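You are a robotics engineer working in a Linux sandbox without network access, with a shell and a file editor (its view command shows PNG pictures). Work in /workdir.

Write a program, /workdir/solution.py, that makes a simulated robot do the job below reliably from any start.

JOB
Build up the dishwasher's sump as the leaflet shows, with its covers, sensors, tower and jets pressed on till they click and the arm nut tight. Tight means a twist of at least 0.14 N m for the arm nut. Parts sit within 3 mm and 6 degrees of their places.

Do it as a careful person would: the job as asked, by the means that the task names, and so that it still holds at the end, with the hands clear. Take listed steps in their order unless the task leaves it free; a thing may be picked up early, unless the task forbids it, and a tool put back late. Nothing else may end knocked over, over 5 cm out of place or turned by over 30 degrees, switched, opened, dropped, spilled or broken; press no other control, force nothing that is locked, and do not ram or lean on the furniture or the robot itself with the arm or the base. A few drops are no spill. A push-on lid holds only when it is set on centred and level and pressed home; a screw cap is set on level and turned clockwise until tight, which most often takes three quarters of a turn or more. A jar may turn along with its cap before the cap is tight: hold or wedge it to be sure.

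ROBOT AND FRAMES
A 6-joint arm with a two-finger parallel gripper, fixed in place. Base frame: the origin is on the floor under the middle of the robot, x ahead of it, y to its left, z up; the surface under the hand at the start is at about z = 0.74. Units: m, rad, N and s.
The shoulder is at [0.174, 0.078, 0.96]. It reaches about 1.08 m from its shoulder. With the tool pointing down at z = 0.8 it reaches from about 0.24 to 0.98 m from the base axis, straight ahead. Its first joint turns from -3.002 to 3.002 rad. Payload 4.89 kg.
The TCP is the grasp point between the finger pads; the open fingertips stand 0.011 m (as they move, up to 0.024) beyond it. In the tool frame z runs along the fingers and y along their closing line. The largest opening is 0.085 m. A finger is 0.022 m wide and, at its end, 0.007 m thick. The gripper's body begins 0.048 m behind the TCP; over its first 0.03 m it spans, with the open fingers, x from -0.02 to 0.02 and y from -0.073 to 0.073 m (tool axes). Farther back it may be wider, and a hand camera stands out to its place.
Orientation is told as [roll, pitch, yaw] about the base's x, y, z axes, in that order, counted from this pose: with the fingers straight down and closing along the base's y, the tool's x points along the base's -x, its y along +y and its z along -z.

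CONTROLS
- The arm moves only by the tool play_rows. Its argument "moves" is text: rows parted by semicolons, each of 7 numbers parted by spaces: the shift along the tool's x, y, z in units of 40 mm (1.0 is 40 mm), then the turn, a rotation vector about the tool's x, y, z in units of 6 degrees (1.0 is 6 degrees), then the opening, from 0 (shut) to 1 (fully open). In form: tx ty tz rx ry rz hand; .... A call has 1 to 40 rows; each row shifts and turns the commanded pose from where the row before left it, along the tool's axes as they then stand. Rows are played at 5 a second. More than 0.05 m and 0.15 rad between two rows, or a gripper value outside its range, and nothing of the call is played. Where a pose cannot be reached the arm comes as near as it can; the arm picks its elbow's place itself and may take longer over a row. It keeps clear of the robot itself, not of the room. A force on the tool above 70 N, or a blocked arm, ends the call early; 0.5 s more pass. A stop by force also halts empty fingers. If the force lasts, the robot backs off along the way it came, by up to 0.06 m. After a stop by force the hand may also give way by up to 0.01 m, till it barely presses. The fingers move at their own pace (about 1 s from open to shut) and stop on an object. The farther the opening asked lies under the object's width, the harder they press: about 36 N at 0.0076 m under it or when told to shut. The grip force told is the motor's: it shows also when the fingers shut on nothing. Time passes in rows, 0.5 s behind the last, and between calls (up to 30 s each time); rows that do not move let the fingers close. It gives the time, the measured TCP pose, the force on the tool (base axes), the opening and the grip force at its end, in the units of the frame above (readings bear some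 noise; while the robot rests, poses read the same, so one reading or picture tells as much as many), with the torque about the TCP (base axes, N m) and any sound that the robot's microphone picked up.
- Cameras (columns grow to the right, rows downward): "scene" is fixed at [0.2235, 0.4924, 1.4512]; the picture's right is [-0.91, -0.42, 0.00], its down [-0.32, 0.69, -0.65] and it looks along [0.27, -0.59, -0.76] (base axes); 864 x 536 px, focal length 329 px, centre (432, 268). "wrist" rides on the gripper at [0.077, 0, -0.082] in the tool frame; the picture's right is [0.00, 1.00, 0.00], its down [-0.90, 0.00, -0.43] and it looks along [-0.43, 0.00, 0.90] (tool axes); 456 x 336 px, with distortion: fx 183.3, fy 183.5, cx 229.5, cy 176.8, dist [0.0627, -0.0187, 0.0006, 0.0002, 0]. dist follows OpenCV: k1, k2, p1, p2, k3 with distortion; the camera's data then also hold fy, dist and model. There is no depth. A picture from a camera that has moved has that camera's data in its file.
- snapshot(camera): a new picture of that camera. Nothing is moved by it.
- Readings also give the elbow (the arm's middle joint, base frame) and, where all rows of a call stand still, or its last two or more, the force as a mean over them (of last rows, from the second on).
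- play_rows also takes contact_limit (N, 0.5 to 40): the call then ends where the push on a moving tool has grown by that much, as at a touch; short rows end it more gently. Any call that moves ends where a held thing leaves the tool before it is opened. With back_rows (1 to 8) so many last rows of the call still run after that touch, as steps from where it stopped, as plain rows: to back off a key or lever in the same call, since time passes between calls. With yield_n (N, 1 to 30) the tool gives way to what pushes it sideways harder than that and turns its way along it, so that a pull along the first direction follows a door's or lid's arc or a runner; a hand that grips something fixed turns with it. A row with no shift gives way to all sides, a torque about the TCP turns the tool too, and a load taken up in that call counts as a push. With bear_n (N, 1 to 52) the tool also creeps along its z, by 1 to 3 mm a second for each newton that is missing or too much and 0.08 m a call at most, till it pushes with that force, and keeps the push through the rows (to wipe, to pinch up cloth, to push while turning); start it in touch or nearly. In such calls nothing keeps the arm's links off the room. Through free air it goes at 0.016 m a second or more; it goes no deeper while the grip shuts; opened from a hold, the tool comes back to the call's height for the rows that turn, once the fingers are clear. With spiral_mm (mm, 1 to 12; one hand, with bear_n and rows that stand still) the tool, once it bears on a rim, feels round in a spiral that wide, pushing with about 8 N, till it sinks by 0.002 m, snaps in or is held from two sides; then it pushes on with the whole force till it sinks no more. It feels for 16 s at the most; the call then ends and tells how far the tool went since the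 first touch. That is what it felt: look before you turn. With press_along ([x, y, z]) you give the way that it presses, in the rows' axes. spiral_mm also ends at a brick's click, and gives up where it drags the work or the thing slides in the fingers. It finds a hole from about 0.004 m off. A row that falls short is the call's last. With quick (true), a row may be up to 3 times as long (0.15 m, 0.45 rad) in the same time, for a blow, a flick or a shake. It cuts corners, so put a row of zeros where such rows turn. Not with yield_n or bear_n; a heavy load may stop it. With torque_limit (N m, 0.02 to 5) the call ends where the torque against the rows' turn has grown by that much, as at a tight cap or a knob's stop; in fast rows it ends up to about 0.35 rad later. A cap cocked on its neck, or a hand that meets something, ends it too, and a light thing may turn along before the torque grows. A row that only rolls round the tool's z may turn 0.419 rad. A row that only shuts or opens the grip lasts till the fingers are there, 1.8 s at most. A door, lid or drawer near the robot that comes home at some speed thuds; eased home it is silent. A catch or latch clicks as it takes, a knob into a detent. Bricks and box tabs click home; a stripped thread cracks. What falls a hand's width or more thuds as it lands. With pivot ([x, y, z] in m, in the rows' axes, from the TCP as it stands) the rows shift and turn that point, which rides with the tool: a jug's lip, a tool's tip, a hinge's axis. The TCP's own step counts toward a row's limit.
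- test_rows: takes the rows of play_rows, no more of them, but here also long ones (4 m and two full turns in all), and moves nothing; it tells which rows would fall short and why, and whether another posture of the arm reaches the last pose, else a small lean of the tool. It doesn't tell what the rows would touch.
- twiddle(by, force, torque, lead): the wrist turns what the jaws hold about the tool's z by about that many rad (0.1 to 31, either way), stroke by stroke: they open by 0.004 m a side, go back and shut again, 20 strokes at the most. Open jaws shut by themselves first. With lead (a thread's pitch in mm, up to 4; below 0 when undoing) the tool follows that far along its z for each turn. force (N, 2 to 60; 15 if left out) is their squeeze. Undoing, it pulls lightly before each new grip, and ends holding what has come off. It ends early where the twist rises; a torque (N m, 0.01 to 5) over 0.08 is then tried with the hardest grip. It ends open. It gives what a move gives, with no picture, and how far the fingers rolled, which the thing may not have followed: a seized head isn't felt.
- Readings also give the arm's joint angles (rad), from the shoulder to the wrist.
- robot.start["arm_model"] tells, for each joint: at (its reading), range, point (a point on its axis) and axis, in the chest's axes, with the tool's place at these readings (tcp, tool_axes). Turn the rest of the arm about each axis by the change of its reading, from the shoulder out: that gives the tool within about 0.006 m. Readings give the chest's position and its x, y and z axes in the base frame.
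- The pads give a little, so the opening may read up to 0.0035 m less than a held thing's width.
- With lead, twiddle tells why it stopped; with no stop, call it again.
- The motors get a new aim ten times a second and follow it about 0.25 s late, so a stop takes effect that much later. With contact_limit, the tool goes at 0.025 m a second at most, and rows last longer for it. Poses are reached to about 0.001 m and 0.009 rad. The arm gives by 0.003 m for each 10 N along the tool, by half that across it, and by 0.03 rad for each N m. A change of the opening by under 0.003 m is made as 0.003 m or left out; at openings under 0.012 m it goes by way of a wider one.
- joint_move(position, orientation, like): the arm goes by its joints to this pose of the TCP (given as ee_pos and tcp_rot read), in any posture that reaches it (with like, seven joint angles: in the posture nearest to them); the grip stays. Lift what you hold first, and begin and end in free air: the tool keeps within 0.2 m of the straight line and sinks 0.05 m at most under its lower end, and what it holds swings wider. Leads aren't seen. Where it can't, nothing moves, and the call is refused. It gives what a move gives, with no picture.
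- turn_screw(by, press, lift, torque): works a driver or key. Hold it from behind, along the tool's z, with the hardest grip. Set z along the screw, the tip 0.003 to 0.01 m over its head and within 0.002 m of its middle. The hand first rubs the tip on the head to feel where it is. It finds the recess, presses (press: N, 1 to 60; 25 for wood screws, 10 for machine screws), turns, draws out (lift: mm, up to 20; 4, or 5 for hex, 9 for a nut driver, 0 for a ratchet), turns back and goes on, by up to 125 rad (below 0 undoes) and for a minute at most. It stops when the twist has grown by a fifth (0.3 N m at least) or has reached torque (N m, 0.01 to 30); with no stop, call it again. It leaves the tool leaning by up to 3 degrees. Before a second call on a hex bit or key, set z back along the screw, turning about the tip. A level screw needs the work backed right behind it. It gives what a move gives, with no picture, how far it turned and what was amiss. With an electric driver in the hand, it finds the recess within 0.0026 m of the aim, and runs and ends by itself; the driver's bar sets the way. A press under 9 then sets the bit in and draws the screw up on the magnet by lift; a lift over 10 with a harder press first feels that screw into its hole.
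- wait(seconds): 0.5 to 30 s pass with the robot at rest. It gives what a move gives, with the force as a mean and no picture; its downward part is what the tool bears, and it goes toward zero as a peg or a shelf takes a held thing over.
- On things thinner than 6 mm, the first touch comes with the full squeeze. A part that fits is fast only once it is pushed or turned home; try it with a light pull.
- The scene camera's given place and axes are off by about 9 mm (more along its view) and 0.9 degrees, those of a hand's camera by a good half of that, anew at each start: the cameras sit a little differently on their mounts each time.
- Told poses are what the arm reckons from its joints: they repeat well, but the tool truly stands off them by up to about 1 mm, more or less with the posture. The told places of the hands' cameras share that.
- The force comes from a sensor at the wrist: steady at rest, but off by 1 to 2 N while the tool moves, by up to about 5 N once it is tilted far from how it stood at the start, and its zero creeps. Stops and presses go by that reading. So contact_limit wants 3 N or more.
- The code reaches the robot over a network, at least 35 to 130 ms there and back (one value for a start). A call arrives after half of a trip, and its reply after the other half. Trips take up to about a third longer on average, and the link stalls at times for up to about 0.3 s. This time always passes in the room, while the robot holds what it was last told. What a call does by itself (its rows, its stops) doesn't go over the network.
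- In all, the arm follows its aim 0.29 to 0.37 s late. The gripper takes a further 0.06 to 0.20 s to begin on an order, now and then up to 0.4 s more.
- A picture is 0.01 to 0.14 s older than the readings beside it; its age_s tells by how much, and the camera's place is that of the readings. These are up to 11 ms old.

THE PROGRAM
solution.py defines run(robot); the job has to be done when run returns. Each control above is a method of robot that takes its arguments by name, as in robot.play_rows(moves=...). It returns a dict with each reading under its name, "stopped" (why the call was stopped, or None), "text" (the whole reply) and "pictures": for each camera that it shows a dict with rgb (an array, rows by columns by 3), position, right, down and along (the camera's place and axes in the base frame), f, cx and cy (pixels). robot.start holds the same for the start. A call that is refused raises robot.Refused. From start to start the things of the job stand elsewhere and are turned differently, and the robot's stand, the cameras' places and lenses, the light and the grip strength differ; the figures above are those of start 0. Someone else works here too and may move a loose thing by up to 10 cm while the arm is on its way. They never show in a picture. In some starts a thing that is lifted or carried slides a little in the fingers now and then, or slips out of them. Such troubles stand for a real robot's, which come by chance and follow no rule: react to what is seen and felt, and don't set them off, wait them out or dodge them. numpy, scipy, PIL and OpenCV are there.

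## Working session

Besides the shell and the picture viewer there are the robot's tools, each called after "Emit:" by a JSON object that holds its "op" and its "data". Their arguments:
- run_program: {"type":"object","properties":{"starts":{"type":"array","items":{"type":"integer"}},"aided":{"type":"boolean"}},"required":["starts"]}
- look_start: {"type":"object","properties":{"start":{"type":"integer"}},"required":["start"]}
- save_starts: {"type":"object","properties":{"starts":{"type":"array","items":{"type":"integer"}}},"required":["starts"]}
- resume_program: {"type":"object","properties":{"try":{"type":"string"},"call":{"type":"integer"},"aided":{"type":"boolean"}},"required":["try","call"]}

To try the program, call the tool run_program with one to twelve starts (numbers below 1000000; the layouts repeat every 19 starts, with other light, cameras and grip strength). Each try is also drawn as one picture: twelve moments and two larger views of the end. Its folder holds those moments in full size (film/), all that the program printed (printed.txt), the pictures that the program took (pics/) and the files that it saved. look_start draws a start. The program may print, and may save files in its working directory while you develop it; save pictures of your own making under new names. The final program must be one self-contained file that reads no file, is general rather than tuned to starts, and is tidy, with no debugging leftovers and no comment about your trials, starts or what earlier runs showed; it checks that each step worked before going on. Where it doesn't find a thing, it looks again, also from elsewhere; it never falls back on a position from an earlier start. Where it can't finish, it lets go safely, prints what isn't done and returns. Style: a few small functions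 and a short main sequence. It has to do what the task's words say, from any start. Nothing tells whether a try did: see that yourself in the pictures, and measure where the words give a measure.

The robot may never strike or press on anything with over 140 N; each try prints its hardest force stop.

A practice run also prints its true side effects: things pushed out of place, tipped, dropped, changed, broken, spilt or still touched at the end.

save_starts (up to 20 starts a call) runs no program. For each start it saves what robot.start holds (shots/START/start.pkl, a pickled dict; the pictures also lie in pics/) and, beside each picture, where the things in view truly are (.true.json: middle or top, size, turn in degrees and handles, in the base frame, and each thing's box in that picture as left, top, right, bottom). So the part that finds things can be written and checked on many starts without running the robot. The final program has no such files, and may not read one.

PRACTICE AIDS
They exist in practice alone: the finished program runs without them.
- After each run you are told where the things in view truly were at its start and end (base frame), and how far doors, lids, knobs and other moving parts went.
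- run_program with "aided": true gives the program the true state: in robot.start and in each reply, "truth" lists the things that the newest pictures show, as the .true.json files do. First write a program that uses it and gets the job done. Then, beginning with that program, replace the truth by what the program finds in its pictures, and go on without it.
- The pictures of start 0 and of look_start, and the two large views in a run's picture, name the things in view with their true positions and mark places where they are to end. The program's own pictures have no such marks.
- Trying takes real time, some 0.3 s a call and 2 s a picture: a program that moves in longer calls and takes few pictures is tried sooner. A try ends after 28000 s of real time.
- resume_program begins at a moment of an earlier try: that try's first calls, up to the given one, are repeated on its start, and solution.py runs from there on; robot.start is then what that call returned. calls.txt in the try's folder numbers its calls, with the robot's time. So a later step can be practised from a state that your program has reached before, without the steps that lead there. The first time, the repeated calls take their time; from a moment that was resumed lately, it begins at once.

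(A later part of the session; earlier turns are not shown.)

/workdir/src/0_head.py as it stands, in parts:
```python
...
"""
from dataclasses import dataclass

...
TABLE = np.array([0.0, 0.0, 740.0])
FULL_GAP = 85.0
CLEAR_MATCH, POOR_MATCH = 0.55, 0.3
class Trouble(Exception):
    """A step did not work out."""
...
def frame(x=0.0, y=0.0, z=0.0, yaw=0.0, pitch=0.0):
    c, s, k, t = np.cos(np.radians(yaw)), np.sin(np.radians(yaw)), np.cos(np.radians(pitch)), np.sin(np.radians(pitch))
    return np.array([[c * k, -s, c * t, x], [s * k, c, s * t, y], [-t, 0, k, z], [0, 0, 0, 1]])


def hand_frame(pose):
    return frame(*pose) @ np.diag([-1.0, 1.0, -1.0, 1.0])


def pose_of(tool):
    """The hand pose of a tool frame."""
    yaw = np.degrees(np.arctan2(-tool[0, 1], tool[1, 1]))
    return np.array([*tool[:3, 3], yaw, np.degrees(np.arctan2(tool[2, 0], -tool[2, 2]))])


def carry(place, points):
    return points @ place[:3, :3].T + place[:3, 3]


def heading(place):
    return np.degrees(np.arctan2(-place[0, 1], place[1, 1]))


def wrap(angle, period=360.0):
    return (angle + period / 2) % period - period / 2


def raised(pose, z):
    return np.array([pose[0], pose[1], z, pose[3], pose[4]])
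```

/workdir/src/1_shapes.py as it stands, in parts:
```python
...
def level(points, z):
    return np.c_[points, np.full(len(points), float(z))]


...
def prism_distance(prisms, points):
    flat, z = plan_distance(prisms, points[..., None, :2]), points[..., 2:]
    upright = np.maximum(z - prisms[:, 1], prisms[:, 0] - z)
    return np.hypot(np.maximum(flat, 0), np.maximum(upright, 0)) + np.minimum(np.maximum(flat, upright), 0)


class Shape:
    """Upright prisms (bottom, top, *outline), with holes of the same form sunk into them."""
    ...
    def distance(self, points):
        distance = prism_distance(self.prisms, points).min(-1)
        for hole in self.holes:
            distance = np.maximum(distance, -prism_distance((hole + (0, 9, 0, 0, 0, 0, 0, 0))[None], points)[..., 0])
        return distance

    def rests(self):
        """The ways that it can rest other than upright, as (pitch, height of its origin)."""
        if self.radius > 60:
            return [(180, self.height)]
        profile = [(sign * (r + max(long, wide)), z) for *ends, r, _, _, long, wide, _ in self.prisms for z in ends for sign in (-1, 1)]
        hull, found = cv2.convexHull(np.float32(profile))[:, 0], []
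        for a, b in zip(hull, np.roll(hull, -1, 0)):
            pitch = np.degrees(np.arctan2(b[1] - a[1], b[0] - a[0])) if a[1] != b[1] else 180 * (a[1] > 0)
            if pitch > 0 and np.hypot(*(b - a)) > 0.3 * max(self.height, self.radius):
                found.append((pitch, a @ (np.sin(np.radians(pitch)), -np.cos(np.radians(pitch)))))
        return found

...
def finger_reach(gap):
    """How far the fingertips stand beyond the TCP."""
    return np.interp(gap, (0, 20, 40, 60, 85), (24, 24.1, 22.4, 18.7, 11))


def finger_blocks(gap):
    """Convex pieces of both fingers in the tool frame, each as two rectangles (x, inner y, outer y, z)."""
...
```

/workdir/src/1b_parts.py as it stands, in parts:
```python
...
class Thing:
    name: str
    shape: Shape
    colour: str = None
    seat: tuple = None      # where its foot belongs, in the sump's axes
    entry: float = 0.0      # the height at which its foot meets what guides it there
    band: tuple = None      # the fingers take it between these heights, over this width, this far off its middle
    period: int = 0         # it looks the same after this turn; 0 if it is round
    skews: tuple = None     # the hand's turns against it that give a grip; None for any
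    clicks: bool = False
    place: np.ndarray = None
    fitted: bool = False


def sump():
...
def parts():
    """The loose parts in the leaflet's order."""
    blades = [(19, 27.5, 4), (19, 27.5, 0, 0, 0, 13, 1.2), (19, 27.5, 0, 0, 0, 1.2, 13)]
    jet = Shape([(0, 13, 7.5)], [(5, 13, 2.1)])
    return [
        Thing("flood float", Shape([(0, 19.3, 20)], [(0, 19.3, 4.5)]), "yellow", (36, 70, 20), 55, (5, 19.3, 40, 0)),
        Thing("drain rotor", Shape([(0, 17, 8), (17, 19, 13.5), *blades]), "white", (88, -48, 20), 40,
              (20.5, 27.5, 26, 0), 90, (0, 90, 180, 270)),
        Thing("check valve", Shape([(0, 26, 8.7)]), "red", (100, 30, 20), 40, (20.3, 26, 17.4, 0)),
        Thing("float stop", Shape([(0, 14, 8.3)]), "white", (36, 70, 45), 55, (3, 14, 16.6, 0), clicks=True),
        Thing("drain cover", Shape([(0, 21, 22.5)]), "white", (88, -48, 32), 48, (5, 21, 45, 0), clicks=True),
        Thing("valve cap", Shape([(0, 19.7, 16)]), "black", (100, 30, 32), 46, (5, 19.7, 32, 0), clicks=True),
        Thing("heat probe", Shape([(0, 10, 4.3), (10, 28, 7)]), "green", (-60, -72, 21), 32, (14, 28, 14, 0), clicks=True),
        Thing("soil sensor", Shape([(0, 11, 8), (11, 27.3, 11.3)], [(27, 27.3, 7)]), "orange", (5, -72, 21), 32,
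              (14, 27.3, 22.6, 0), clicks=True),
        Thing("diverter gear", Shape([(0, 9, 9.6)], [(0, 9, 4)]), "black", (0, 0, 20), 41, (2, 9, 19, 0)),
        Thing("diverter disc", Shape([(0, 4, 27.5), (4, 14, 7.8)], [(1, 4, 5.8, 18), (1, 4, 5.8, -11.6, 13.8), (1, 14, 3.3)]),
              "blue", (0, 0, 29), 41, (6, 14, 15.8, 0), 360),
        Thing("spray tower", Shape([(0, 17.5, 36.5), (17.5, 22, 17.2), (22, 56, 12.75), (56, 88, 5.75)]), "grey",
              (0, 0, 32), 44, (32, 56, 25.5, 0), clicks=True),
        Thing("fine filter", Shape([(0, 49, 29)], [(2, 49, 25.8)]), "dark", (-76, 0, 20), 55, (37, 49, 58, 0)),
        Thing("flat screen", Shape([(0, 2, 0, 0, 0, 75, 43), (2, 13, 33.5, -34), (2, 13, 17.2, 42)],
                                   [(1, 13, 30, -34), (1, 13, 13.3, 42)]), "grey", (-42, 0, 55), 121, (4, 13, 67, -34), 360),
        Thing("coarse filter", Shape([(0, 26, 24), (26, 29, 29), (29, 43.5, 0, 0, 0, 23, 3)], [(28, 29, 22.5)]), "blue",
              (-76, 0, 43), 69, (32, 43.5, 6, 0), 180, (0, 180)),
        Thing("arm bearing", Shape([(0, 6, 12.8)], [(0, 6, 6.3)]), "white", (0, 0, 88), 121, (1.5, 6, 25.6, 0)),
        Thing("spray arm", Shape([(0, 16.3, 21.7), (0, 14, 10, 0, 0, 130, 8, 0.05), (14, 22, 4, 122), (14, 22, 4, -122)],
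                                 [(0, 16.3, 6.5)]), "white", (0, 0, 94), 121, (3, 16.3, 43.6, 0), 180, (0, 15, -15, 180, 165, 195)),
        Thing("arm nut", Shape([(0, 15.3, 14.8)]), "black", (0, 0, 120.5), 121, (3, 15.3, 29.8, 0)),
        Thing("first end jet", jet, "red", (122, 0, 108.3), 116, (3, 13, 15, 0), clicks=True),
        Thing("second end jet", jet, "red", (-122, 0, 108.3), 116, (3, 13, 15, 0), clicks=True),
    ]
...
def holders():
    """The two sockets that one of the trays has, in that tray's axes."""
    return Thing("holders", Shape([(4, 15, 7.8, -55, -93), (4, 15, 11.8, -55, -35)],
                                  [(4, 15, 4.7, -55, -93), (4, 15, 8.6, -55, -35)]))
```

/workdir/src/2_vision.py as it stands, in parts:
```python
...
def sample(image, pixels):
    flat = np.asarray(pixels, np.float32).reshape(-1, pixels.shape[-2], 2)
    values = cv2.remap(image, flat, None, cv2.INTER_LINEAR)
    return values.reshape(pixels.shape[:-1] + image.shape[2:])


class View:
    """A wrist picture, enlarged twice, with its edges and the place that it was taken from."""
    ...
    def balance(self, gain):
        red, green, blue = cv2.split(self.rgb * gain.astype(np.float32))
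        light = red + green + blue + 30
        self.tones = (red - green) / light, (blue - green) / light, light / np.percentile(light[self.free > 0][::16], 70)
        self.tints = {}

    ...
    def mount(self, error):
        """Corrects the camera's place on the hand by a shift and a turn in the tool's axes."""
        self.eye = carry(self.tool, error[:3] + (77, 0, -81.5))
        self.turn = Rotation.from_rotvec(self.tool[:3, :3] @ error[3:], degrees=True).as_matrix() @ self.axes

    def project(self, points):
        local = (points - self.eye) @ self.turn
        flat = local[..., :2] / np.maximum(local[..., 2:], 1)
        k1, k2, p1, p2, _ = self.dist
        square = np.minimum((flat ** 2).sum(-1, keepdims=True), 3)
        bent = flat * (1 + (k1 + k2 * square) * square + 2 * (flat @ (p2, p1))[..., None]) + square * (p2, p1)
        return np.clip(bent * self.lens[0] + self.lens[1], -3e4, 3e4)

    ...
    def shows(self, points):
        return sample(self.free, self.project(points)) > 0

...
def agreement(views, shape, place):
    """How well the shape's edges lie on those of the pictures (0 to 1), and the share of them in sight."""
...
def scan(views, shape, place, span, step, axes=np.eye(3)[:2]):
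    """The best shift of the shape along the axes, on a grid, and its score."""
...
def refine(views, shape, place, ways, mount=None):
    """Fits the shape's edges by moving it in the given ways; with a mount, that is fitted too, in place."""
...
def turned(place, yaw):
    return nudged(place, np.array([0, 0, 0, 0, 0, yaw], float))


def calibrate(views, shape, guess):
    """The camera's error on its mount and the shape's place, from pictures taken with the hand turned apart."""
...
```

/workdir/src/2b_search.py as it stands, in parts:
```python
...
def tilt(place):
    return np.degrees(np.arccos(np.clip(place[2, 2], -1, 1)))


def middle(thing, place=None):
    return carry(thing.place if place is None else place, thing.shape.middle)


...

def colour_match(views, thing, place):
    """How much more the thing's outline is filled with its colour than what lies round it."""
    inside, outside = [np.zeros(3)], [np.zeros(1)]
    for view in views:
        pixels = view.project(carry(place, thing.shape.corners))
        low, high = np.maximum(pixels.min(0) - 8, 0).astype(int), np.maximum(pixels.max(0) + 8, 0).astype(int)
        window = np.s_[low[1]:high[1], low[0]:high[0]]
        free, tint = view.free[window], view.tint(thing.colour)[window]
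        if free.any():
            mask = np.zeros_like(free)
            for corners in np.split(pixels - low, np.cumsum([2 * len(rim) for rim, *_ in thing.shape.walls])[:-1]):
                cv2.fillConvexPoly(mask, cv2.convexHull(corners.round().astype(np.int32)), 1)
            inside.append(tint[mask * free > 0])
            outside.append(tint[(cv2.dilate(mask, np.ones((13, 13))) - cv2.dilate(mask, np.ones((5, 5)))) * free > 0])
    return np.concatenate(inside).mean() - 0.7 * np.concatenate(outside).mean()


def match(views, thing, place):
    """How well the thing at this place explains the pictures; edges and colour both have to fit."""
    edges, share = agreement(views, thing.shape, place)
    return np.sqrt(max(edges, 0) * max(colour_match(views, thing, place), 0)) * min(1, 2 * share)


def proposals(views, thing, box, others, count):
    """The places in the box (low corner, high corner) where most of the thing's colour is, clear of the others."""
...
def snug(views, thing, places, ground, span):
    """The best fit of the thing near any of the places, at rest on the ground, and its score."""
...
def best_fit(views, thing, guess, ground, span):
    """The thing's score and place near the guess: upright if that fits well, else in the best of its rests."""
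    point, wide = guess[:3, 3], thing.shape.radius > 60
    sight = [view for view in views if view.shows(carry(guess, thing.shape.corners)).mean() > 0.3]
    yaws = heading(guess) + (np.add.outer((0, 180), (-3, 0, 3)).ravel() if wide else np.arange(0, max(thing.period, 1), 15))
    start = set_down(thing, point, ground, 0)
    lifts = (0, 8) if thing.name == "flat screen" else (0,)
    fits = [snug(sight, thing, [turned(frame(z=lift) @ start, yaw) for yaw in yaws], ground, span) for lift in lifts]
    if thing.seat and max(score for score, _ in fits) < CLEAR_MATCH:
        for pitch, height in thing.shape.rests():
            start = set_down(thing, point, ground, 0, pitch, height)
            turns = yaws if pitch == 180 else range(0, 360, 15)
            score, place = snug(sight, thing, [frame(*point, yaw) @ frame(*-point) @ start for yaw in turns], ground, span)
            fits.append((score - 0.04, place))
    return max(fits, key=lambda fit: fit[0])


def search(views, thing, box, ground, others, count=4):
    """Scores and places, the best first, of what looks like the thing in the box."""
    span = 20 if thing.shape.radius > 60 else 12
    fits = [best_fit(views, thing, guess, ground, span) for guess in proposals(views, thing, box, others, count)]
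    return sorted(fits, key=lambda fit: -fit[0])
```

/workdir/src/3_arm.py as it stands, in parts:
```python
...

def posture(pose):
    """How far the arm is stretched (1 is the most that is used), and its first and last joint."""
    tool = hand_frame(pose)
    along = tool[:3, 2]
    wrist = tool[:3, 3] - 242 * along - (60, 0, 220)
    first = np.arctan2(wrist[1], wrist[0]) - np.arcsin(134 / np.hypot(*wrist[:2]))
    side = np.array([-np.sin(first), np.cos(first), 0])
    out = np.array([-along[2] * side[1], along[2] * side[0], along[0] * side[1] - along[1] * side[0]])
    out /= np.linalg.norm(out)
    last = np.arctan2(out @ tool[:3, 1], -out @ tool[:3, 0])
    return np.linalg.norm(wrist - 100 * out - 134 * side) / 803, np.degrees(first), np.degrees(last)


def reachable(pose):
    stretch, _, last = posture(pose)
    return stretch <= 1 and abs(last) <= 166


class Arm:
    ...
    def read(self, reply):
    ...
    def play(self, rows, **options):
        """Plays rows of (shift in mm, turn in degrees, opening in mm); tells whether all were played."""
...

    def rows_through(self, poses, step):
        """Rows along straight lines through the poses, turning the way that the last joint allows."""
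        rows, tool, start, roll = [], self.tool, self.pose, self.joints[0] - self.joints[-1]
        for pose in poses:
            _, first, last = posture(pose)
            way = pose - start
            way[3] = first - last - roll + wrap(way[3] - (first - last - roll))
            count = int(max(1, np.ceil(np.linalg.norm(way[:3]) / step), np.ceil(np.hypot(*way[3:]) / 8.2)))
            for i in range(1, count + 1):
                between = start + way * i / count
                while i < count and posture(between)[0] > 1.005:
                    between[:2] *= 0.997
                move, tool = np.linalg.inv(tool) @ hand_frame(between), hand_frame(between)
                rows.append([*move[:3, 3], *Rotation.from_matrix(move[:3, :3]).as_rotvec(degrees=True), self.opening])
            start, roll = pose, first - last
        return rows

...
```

```bash
cd /workdir && python - <<'E'
s=open('src/1_shapes.py').read()
s=s.replace('''            if pitch > 0 and np.hypot(*(b - a)) > 0.3 * max(self.height, self.radius):''','''            weight = (self.middle[1:] - a) @ (b - a) / ((b - a) @ (b - a))
            if pitch > 0 and 0 < weight < 1 and np.hypot(*(b - a)) > 0.3 * max(self.height, self.radius):''')
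open('src/1_shapes.py','w').write(s)
s=open('src/1b_parts.py').read()
s=s.replace('''    clicks: bool = False
''','''    clicks: bool = False
    bare: float = 0.0       # below this height it doesn't have its colour
    propped: float = 0.0    # it may lie this high on a rack
''')
s=s.replace("(20.5, 27.5, 26, 0), 90, (0, 90, 180, 270)),","(20.5, 27.5, 26, 0), 90, (0, 90, 180, 270), bare=17),")
s=s.replace('''32, (14, 28, 14, 0), clicks=True),''','''32, (14, 28, 14, 0),
              clicks=True, bare=10),''')
s=s.replace('''"grey", (-42, 0, 55), 121, (4, 13, 67, -34), 360),''','''"grey", (-42, 0, 55), 121,
              (4, 13, 67, -34), 360, propped=8),''')
open('src/1b_parts.py','w').write(s)
s=open('src/2b_search.py').read()
s=s.replace('''        pixels = view.project(carry(place, thing.shape.corners))
        low, high = np.maximum(pixels.min(0) - 8, 0).astype(int), np.maximum(pixels.max(0) + 8, 0).astype(int)
''','''        blocks = [view.project(carry(place, np.vstack([level(rim, bottom), level(rim, top)])))
                  for rim, bottom, top in thing.shape.walls if bottom >= thing.bare]
        pixels = np.vstack(blocks)
        low, high = np.maximum(pixels.min(0) - 8, 0).astype(int), np.maximum(pixels.max(0) + 8, 0).astype(int)
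''')
s=s.replace('''            for corners in np.split(pixels - low, np.cumsum([2 * len(rim) for rim, *_ in thing.shape.walls])[:-1]):
                cv2.fillConvexPoly(mask, cv2.convexHull(corners.round().astype(np.int32)), 1)
''','''            for block in blocks:
                cv2.fillConvexPoly(mask, cv2.convexHull((block - low).round().astype(np.int32)), 1)
''')
s=s.replace('''    lifts = (0, 8) if thing.name == "flat screen" else (0,)
    fits = [snug(sight, thing, [turned(frame(z=lift) @ start, yaw) for yaw in yaws], ground, span) for lift in lifts]
''','''    fits = [snug(sight, thing, [turned(frame(z=lift) @ start, yaw) for yaw in yaws], ground, span)
            for lift in {0, thing.propped}]
''')
s=s.replace('''    span = 20 if thing.shape.radius > 60 else 12
    fits = [best_fit(views, thing, guess, ground, span) for guess in proposals(views, thing, box, others, count)]
    return sorted(fits, key=lambda fit: -fit[0])''','''    span = 22 if thing.shape.radius > 28 else 12
    fits = [best_fit(views, thing, guess, ground, span) for guess in proposals(views, thing, box, others, count)]
    return sorted((fit for fit in fits if not overlaps(thing, fit[1], others)), key=lambda fit: -fit[0])''')
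s=s.replace('''def colour_match(''','''def overlaps(thing, place, others):
    """Whether the thing at this place would share its room with one of the others."""
    core = carry(place, thing.shape.middle + 0.5 * (thing.shape.corners[::3] - thing.shape.middle))
    return any((prism_distance(other.shape.prisms, carry(np.linalg.inv(other.place), core)).min(-1) < 0).mean() > 0.2
               for other in others)


def colour_match(''')
open('src/2b_search.py','w').write(s)

s=open('src/3_arm.py').read()
s=s.replace('''def posture(pose):
    """How far the arm is stretched (1 is the most that is used), and its first and last joint."""''','''def posture(pose):
    """How far the arm is stretched (1 is the most that is used), its first and last joint, and its wrist's housings."""''')
s=s.replace('''    return np.linalg.norm(wrist - 100 * out - 134 * side) / 803, np.degrees(first), np.degrees(last)''','''    housings = np.array([wrist, wrist - 100 * out, wrist - 100 * out - 134 * side])
    return np.linalg.norm(housings[2]) / 803, np.degrees(first), np.degrees(last), housings + SHOULDER''')
s=s.replace("- (60, 0, 220)","- SHOULDER")
s=s.replace('''    stretch, _, last = posture(pose)
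    return stretch <= 1 and abs(last) <= 166
''','''    stretch, _, last, _ = posture(pose)
    return stretch <= 1 and abs(last) <= 166


def within_reach(pose):
    """The pose, drawn towards the robot as far as the arm needs it."""
    pose = np.array(pose, float)
    while posture(pose)[0] > 1.005:
        pose[:2] *= 0.997
    return pose
''')
s=s.replace('''            _, first, last = posture(pose)''','''            _, first, last, _ = posture(pose)''')
s=s.replace('''                between = start + way * i / count
                while i < count and posture(between)[0] > 1.005:
                    between[:2] *= 0.997
                move, tool = np.linalg.inv(tool) @ hand_frame(between), hand_frame(between)
''','''                between = hand_frame(within_reach(start + way * i / count))
                move, tool = np.linalg.inv(tool) @ between, between
''')
a=s.index('    def rows_through')
s=s[:a]+'''    def rows_through(self, legs):
        """Rows along straight legs (pose, mm a row), turning the way that the last joint allows."""
        rows, tool, start, roll = [], self.tool, self.pose, self.joints[0] - self.joints[-1]
        for pose, step in legs:
            _, first, last, _ = posture(pose)
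            way = pose - start
            way[3] = first - last - roll + wrap(way[3] - (first - last - roll))
            count = int(max(1, np.ceil(np.linalg.norm(way[:3]) / step), np.ceil(np.hypot(*way[3:]) / 8.2)))
            for i in range(1, count + 1):
                between = hand_frame(within_reach(start + way * i / count))
                move, tool = np.linalg.inv(tool) @ between, between
                rows.append([*move[:3, 3], *Rotation.from_matrix(move[:3, :3]).as_rotvec(degrees=True), self.opening])
            start, roll = pose, first - last
        return rows

    def move(self, *legs):
        """Moves through free air and comes to rest."""
        if not self.play(self.rows_through(legs) + [self.row()]):
            raise Trouble(f"a move ended early: {self.stopped}")

    def row(self, down=0.0, roll=0.0):
        return [*self.tool[2, :3] * -down, 0, 0, roll, self.opening]

    def feel_down(self, pose, force=5.0):
        """Goes straight over the pose and slowly down to it; tells whether it touched something on the way."""
        return not self.play(self.rows_through([(raised(pose, self.pose[2] - 1), 4), (pose, 4)]), contact_limit=force)

    def press(self, force):
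        """Presses down until that force is reached or something clicks, then eases off; tells whether it clicked."""
        rest = self.push - 3
        for _ in range(5):
            self.play([self.row(min(force + 2 - self.push, 16) / STIFFNESS / 3)] * 3)
            if self.clicked or self.stopped or self.push > force - 2:
                break
        clicked = self.clicked
        self.ease(rest)
        return clicked or self.clicked

    def ease(self, rest=0.0):
        if self.push > rest + 4:
            self.play([self.row((rest + 2 - self.push) / STIFFNESS / 2)] * 2)

    def grip(self, opening):
        self.opening = float(np.clip(opening, 0, FULL_GAP))
        self.play([self.row()])
'''
open('src/3_arm.py','w').write(s)
s=open('src/0_head.py').read()
s=s.replace('FULL_GAP = 85.0','SHOULDER = np.array([60.0, 0.0, 220.0])\nSTIFFNESS = 2.5         # N for each mm that the hand is told to go on into a contact\nFAST, SLOW = 42.0, 12.0  # mm a row\nFULL_GAP = 85.0')
open('src/0_head.py','w').write(s)
E
cat > src/4_plan.py <<'E'


# ---------------------------------------------------------------- choosing a grip

@dataclass
class Grip:
    pose: np.ndarray        # of the hand as it shuts
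    opening: float          # on the way down
    hold: np.ndarray        # the part's place in the tool frame
    goal: np.ndarray        # where the part is carried to
    home: bool              # whether that is its seat


@lru_cache
def hand_balls(gap):
    """Balls (x, y, z, radius) in the tool frame that fill the hand."""
    balls = [(x, y, -48, 0) for x in (-20, -7, 7, 20) for y in (-20, -7, 7, 20)]
    balls += [(0, 0, -105, 44), (0, 0, -150, 46), (86, 0, -91, 22), (58, 0, -100, 22), (-47, 0, -102, 24)]
    for i, block in enumerate(finger_blocks(gap)):
        low, high, counts = block[0:4], block[4:8], (9, 3, 11) if i % 3 == 0 else (5, 3, 4)
        for x, y, z in product(*(np.linspace(0, 1, count) for count in counts)):
            balls.append((*np.outer((1 - x, x), (1 - y, y)).ravel() @ (low + z * (high - low)), 1.5 * (i % 3 > 0)))
    return np.array(balls)


def clearance(things, pose, gap):
    """The room between the hand and the things, a little generous from above."""
    balls = hand_balls(gap)
    centres = np.vstack([carry(hand_frame(pose), balls[:, :3]), posture(pose)[3]]) + (0, 0, 1.5)
    radii = np.append(balls[:, 3], (62, 62, 66))
    room = (centres[:, 2] - radii).min()
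    for thing in things:
        local = carry(np.linalg.inv(thing.place), centres)
        near = (np.hypot(*local[:, :2].T) - radii < thing.shape.radius + 6) & (local[:, 2] - radii < thing.shape.height + 6)
        if near.any():
            room = min(room, (thing.shape.distance(local[near]) - radii[near]).min())
    return room


def tightness(room):
    return max(0.0, 2.8 - room) ** 2 + 0.3 * max(0.0, 5 - room) + 40 * (room < 0.4)


def cheapest(options, extra):
    """Of options (cost, ...), the least total and its outcome, where extra tells (further cost, outcome) for one."""
    best = np.inf, None
    for cost, *option in sorted(options, key=lambda option: option[0]):
        if cost >= best[0]:
            break
        more, outcome = extra(*option)
        if cost + more < best[0]:
            best = cost + more, outcome
    return best


def grip_pose(part, yaw, lean, length, offset):
    """The hand's pose that lays so much of the top of the part's band on the pads, so far off their middle."""
    _, top, width, aside = part.band
    turn = hand_frame((0, 0, 0, yaw, lean))[:3, :3]
    along = abs(turn[:, 2] @ part.place[:3, 2])
    depth = length / 2 * along + 4.5 * (1 - along ** 2)
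    centre = carry(part.place, np.array([aside, 0, top - length / 2]))
    return np.array([*centre - turn @ (offset, 0, finger_reach(width) - depth), yaw, lean])


def grip_options(part, arm, avoid):
    """Ways to take the part, as (cost, yaw, lean, length, offset)."""
    lying = 20 < tilt(part.place) < 160
    skews = (0, 180) if lying else part.skews or range(0, 360, 15)
    yaws = [wrap(skew + heading(part.place) * (lying or bool(part.skews))) for skew in skews]
    leans = range(-40, 41, 10) if tilt(part.place) < 20 else range(-45, 61, 5)
    for yaw, lean, share, offset in product(yaws, leans, (1, 0.7, 0.45), (0, 3.5, -3.5, 7, -7)):
        cost = abs(wrap(yaw - arm.pose[3])) / 90 + abs(yaw) / 180 + abs(offset) * 0.4 + (1 - share) * 6
        cost += abs(lean) * 0.12 * (tilt(part.place) < 20) + 6 * sum(abs(wrap(yaw - tried, 180)) < 20 for tried in avoid)
        yield cost, yaw, lean, share * (part.band[1] - part.band[0]), offset


def choose_grip(part, arm, things, goals, avoid):
    """The best way to take the part and set it at one of the goals (cost, place, home), clear of the things."""
    width, known = part.band[2], {}
    narrow, wide = min(width + 6, FULL_GAP), min(width + 13, FULL_GAP)

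    def set_down_cost(pose, goal, home):
        if not reachable(pose) or not -46 < pose[4] < 61:
            return np.inf, None
        key = tuple(pose.round(1))
        if key not in known:
            known[key] = tightness(clearance(things, pose, narrow))
        return known[key], (goal, home)

    def grip_cost(yaw, lean, length, offset):
        pose = grip_pose(part, yaw, lean, length, offset)
        if not reachable(pose) or not reachable(raised(pose, pose[2] + 60)):
            return np.inf, None
        tight = tightness(clearance(things + [part], pose, narrow))
        if tight > 40:
            return np.inf, None
        hold, options = np.linalg.inv(hand_frame(pose)) @ part.place, []
        for cost, goal, home in goals:
            tool = goal @ np.linalg.inv(hold)
            screwed = home and part.name == NUT
            if abs(tool[2, 1]) < 0.02 and not (screwed and (lean or offset)):
                put = pose_of(tool)
                roll = abs(wrap(put[3] - yaw)) / 120 + abs(put[3]) / 240
                options.append((cost + (abs(posture(put)[2] + 150) / 30 if screwed else roll), put, goal, home))
        cost, outcome = cheapest(options, set_down_cost)
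        roomy = tightness(clearance(things + [part], pose, wide)) < tight + 1.5
        return tight + cost + 1.5 * (not roomy), outcome and Grip(pose, wide if roomy else narrow, hold, *outcome)

    return cheapest(grip_options(part, arm, avoid), grip_cost)[1]
E
cat > src/5_cell.py <<'E'


# ---------------------------------------------------------------- the work place

class Cell:
    """The arm, its camera and what is known of the things on the table."""

    def __init__(self, robot):
        self.robot, self.arm = robot, Arm(robot)
        self.mount, self.gain = np.zeros(6), np.ones(3)
        self.sump, self.parts = sump(), parts()
        self.trays, self.fixtures, self.leaflet, self.held = [], [], None, None

    def standing(self, but=None):
        """All that stands on the table at a known place."""
        return [thing for thing in [self.sump, *self.trays, *self.fixtures, *self.parts]
                if thing.place is not None and thing not in (but, self.held)]

    def ground(self):
        return [self.sump, *self.trays, *(part for part in self.parts if part.fitted)]

    def seat_of(self, part, turn=0.0):
        return self.sump.place @ frame(*part.seat, turn)

    def look(self):
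        picture = self.robot.snapshot(camera="wrist")["pictures"]["wrist"]
        return View(picture, self.arm.tool, self.arm.gap, self.mount, self.gain)

    def travel(self, pose):
        """Goes to the pose, or as near above it as clears all that stands by the way."""
        arm, load = self.arm, self.held
        drop = finger_reach(arm.opening) + 8
        if load:
            drop = max(drop, arm.pose[2] - carry(arm.tool @ load.hold, load.shape.corners)[:, 2].min(), load.hang(pose))
        way = np.linspace(arm.pose[:2], pose[:2], 20)
        sweep = max(95, load.shape.radius + 45) if load else 95
        tops = [carry(thing.place, thing.shape.corners)[:, 2].max() for thing in self.standing()
                if np.hypot(*(way - thing.place[:2, 3]).T).min() < thing.shape.radius + sweep]
        height = max(tops + [30]) + drop + 10
        near = np.hypot(*(pose - arm.pose)[:2]) < 8 and np.hypot(*wrap((pose - arm.pose)[3:])) < 5 and not load
        legs = [] if near or arm.pose[2] > height else [(raised(arm.pose, height), FAST)]
        legs += [] if near else [(raised(pose, max(height, pose[2])), FAST)]
        arm.move(*legs, *([(pose, SLOW)] if near or pose[2] < height and not load else []))

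    def look_at(self, x, y, yaw, back):
        """A picture with the fingers pointing at this place from so far, leaning as far as the reach asks."""
        self.arm.opening = FULL_GAP
        poses = [np.array([*carry(frame(x, y, 0, yaw, -lean), np.array([0, 0, back])), yaw, -lean]) for lean in range(0, 31, 5)]
        self.travel(next(filter(reachable, poses), within_reach(poses[-1])))
        return self.look()

    def box(self):
        """The corners of the stretch of table where parts may be."""
        middles = np.array([tray.place[:2, 3] for tray in self.trays])
        return np.array([middles.min(0) - (280, 320), middles.max(0) + (175, 320)])

    def identify(self, views, part, box):
        """Gives the part the place in the box that looks most like it; tells whether there is one."""
        others = [thing for thing in self.standing(part) if thing in self.parts]
        fits = [(score, place) for score, place in search(views, part, box, self.ground(), others, 6)
                if score > POOR_MATCH and distance([self.leaflet], middle(part, place) + (0, 0, 20)) > 0]
        part.place = fits[0][1] if fits else None
        print("  identify", part.name, [(round(s, 2), p[:3, 3].round().tolist(), round(tilt(p))) for s, p in fits])  # dev
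        return bool(fits)


def find_sump(views, thing, near):
    places = [frame(near[0] + x, near[1] + y, 0, yaw) for x in (-70, 0, 70) for y in (-70, 0, 70) for yaw in range(0, 360, 6)]
    best = max((scan(views, thing.shape, place, 39, 3) for place in places), key=lambda found: found[0])[1]
    return refine(views, thing.shape, best, SLIDE_AND_TURN)


def find_trays(cell):
    """Finds both trays from high up; returns the pictures."""
    views = []
    for x, y in ((600, 220), (560, 0), (560, 440), (450, 220)):
        cell.arm.move((np.array([x, y, 360, 0, -12.0]), FAST))
        views.append(cell.look())
        table = np.median(views[0].rgb[10:150].reshape(-1, 3), 0) / WOOD
        views[-1].balance(table.mean() / table)
        cell.trays = []
        for _ in range(2):
            fits = search(views, tray(), np.array([(350, -550), (1100, 950)]), [], cell.trays, 2)
            if fits and fits[0][0] > POOR_MATCH:
                cell.trays.append(replace(tray(), place=fits[0][1]))
        if len(cell.trays) == 2:
            return views
    raise Trouble("the trays were not found")


def calibrate_on_sump(cell, guess):
    """Fits the camera's mount and white balance to the sump, from four sides; tells whether the sump was there."""
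    views = []
    for x, y, yaw in ((0, 10, 90), (20, 70, 0), (20, -70, 0), (0, -10, -90)):
        cell.arm.move((np.array([guess[0, 3] + x, guess[1, 3] + y, 140, yaw, 0]), FAST))
        views.append(cell.look())
    cell.sump.place, cell.mount = calibrate(views, cell.sump.shape, guess)
    deck = carry(cell.sump.place, level(np.array(list(product(range(-90, 70, 8), (-52, 48, 55, 80)))), 20))
    grey = np.median(np.vstack([sample(view.rgb, view.project(deck))[view.shows(deck)] for view in views]), 0)
    cell.gain = grey.mean() / grey
    print("  calibrated", cell.mount.round(2), cell.sump.place[:2, 3].round(1), heading(cell.sump.place).round(1), [round(agreement([v], cell.sump.shape, cell.sump.place)[0], 2) for v in views])  # dev
    return min(agreement([view], cell.sump.shape, cell.sump.place)[0] for view in views) > 0.25


def tray_views(cell):
    views, between = [], np.mean([tray.place[:2, 3] for tray in cell.trays], 0)
    for tray in sorted(cell.trays, key=lambda tray: -tray.place[1, 3]):
        x, y = tray.place[:2, 3]
        out = np.sign(y - between[1])
        views += [cell.look_at(x + dx, y + out * dy, 0, 165) for dx, dy in ((-60, -60), (40, 20), (-40, 170))]
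    return views


def survey(cell):
    """Finds the trays, the sump, the leaflet and the loose parts."""
    for _ in range(3):
        views = find_trays(cell)
        between = np.mean([tray.place[:2, 3] for tray in cell.trays], 0)
        if calibrate_on_sump(cell, find_sump(views, cell.sump, between - (30, 0))):
            break
    else:
        raise Trouble("the sump was not found")
    wall = Shape([(0, 310, 0, 50, 0, 50, abs(cell.trays[0].place[1, 3] - between[1]))])
    cell.leaflet = Thing("leaflet", wall, place=frame(between[0] + 172, between[1], 0, 0, 15))
    views = tray_views(cell)
    for tray in cell.trays:
        tray.place = refine(views, tray.shape, scan(views, tray.shape, tray.place, 20, 2)[1], SLIDE_AND_TURN)
    sockets = holders()
    sockets.place = max((turned(tray.place, yaw) for tray in cell.trays for yaw in (0, 180)),
                        key=lambda place: agreement(views, sockets.shape, place)[0])
    cell.fixtures = [sockets]
    print("  trays", [(t.place[:2, 3].round(1).tolist(), round(heading(t.place), 1)) for t in cell.trays + [sockets]])  # dev
    for part in sorted(cell.parts, key=lambda part: -part.shape.radius):
        cell.identify(views, part, cell.box())
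E
sed -i 's/^from dataclasses import dataclass/from dataclasses import dataclass, replace\nfrom functools import lru_cache\nfrom itertools import product/; s/^FULL_GAP = 85.0/FULL_GAP = 85.0\nWOOD = (1.175, 1.0, 0.79)\nNUT, SPRAY_ARM = "arm nut", "spray arm"/' src/0_head.py
```

```text
(no output)
```

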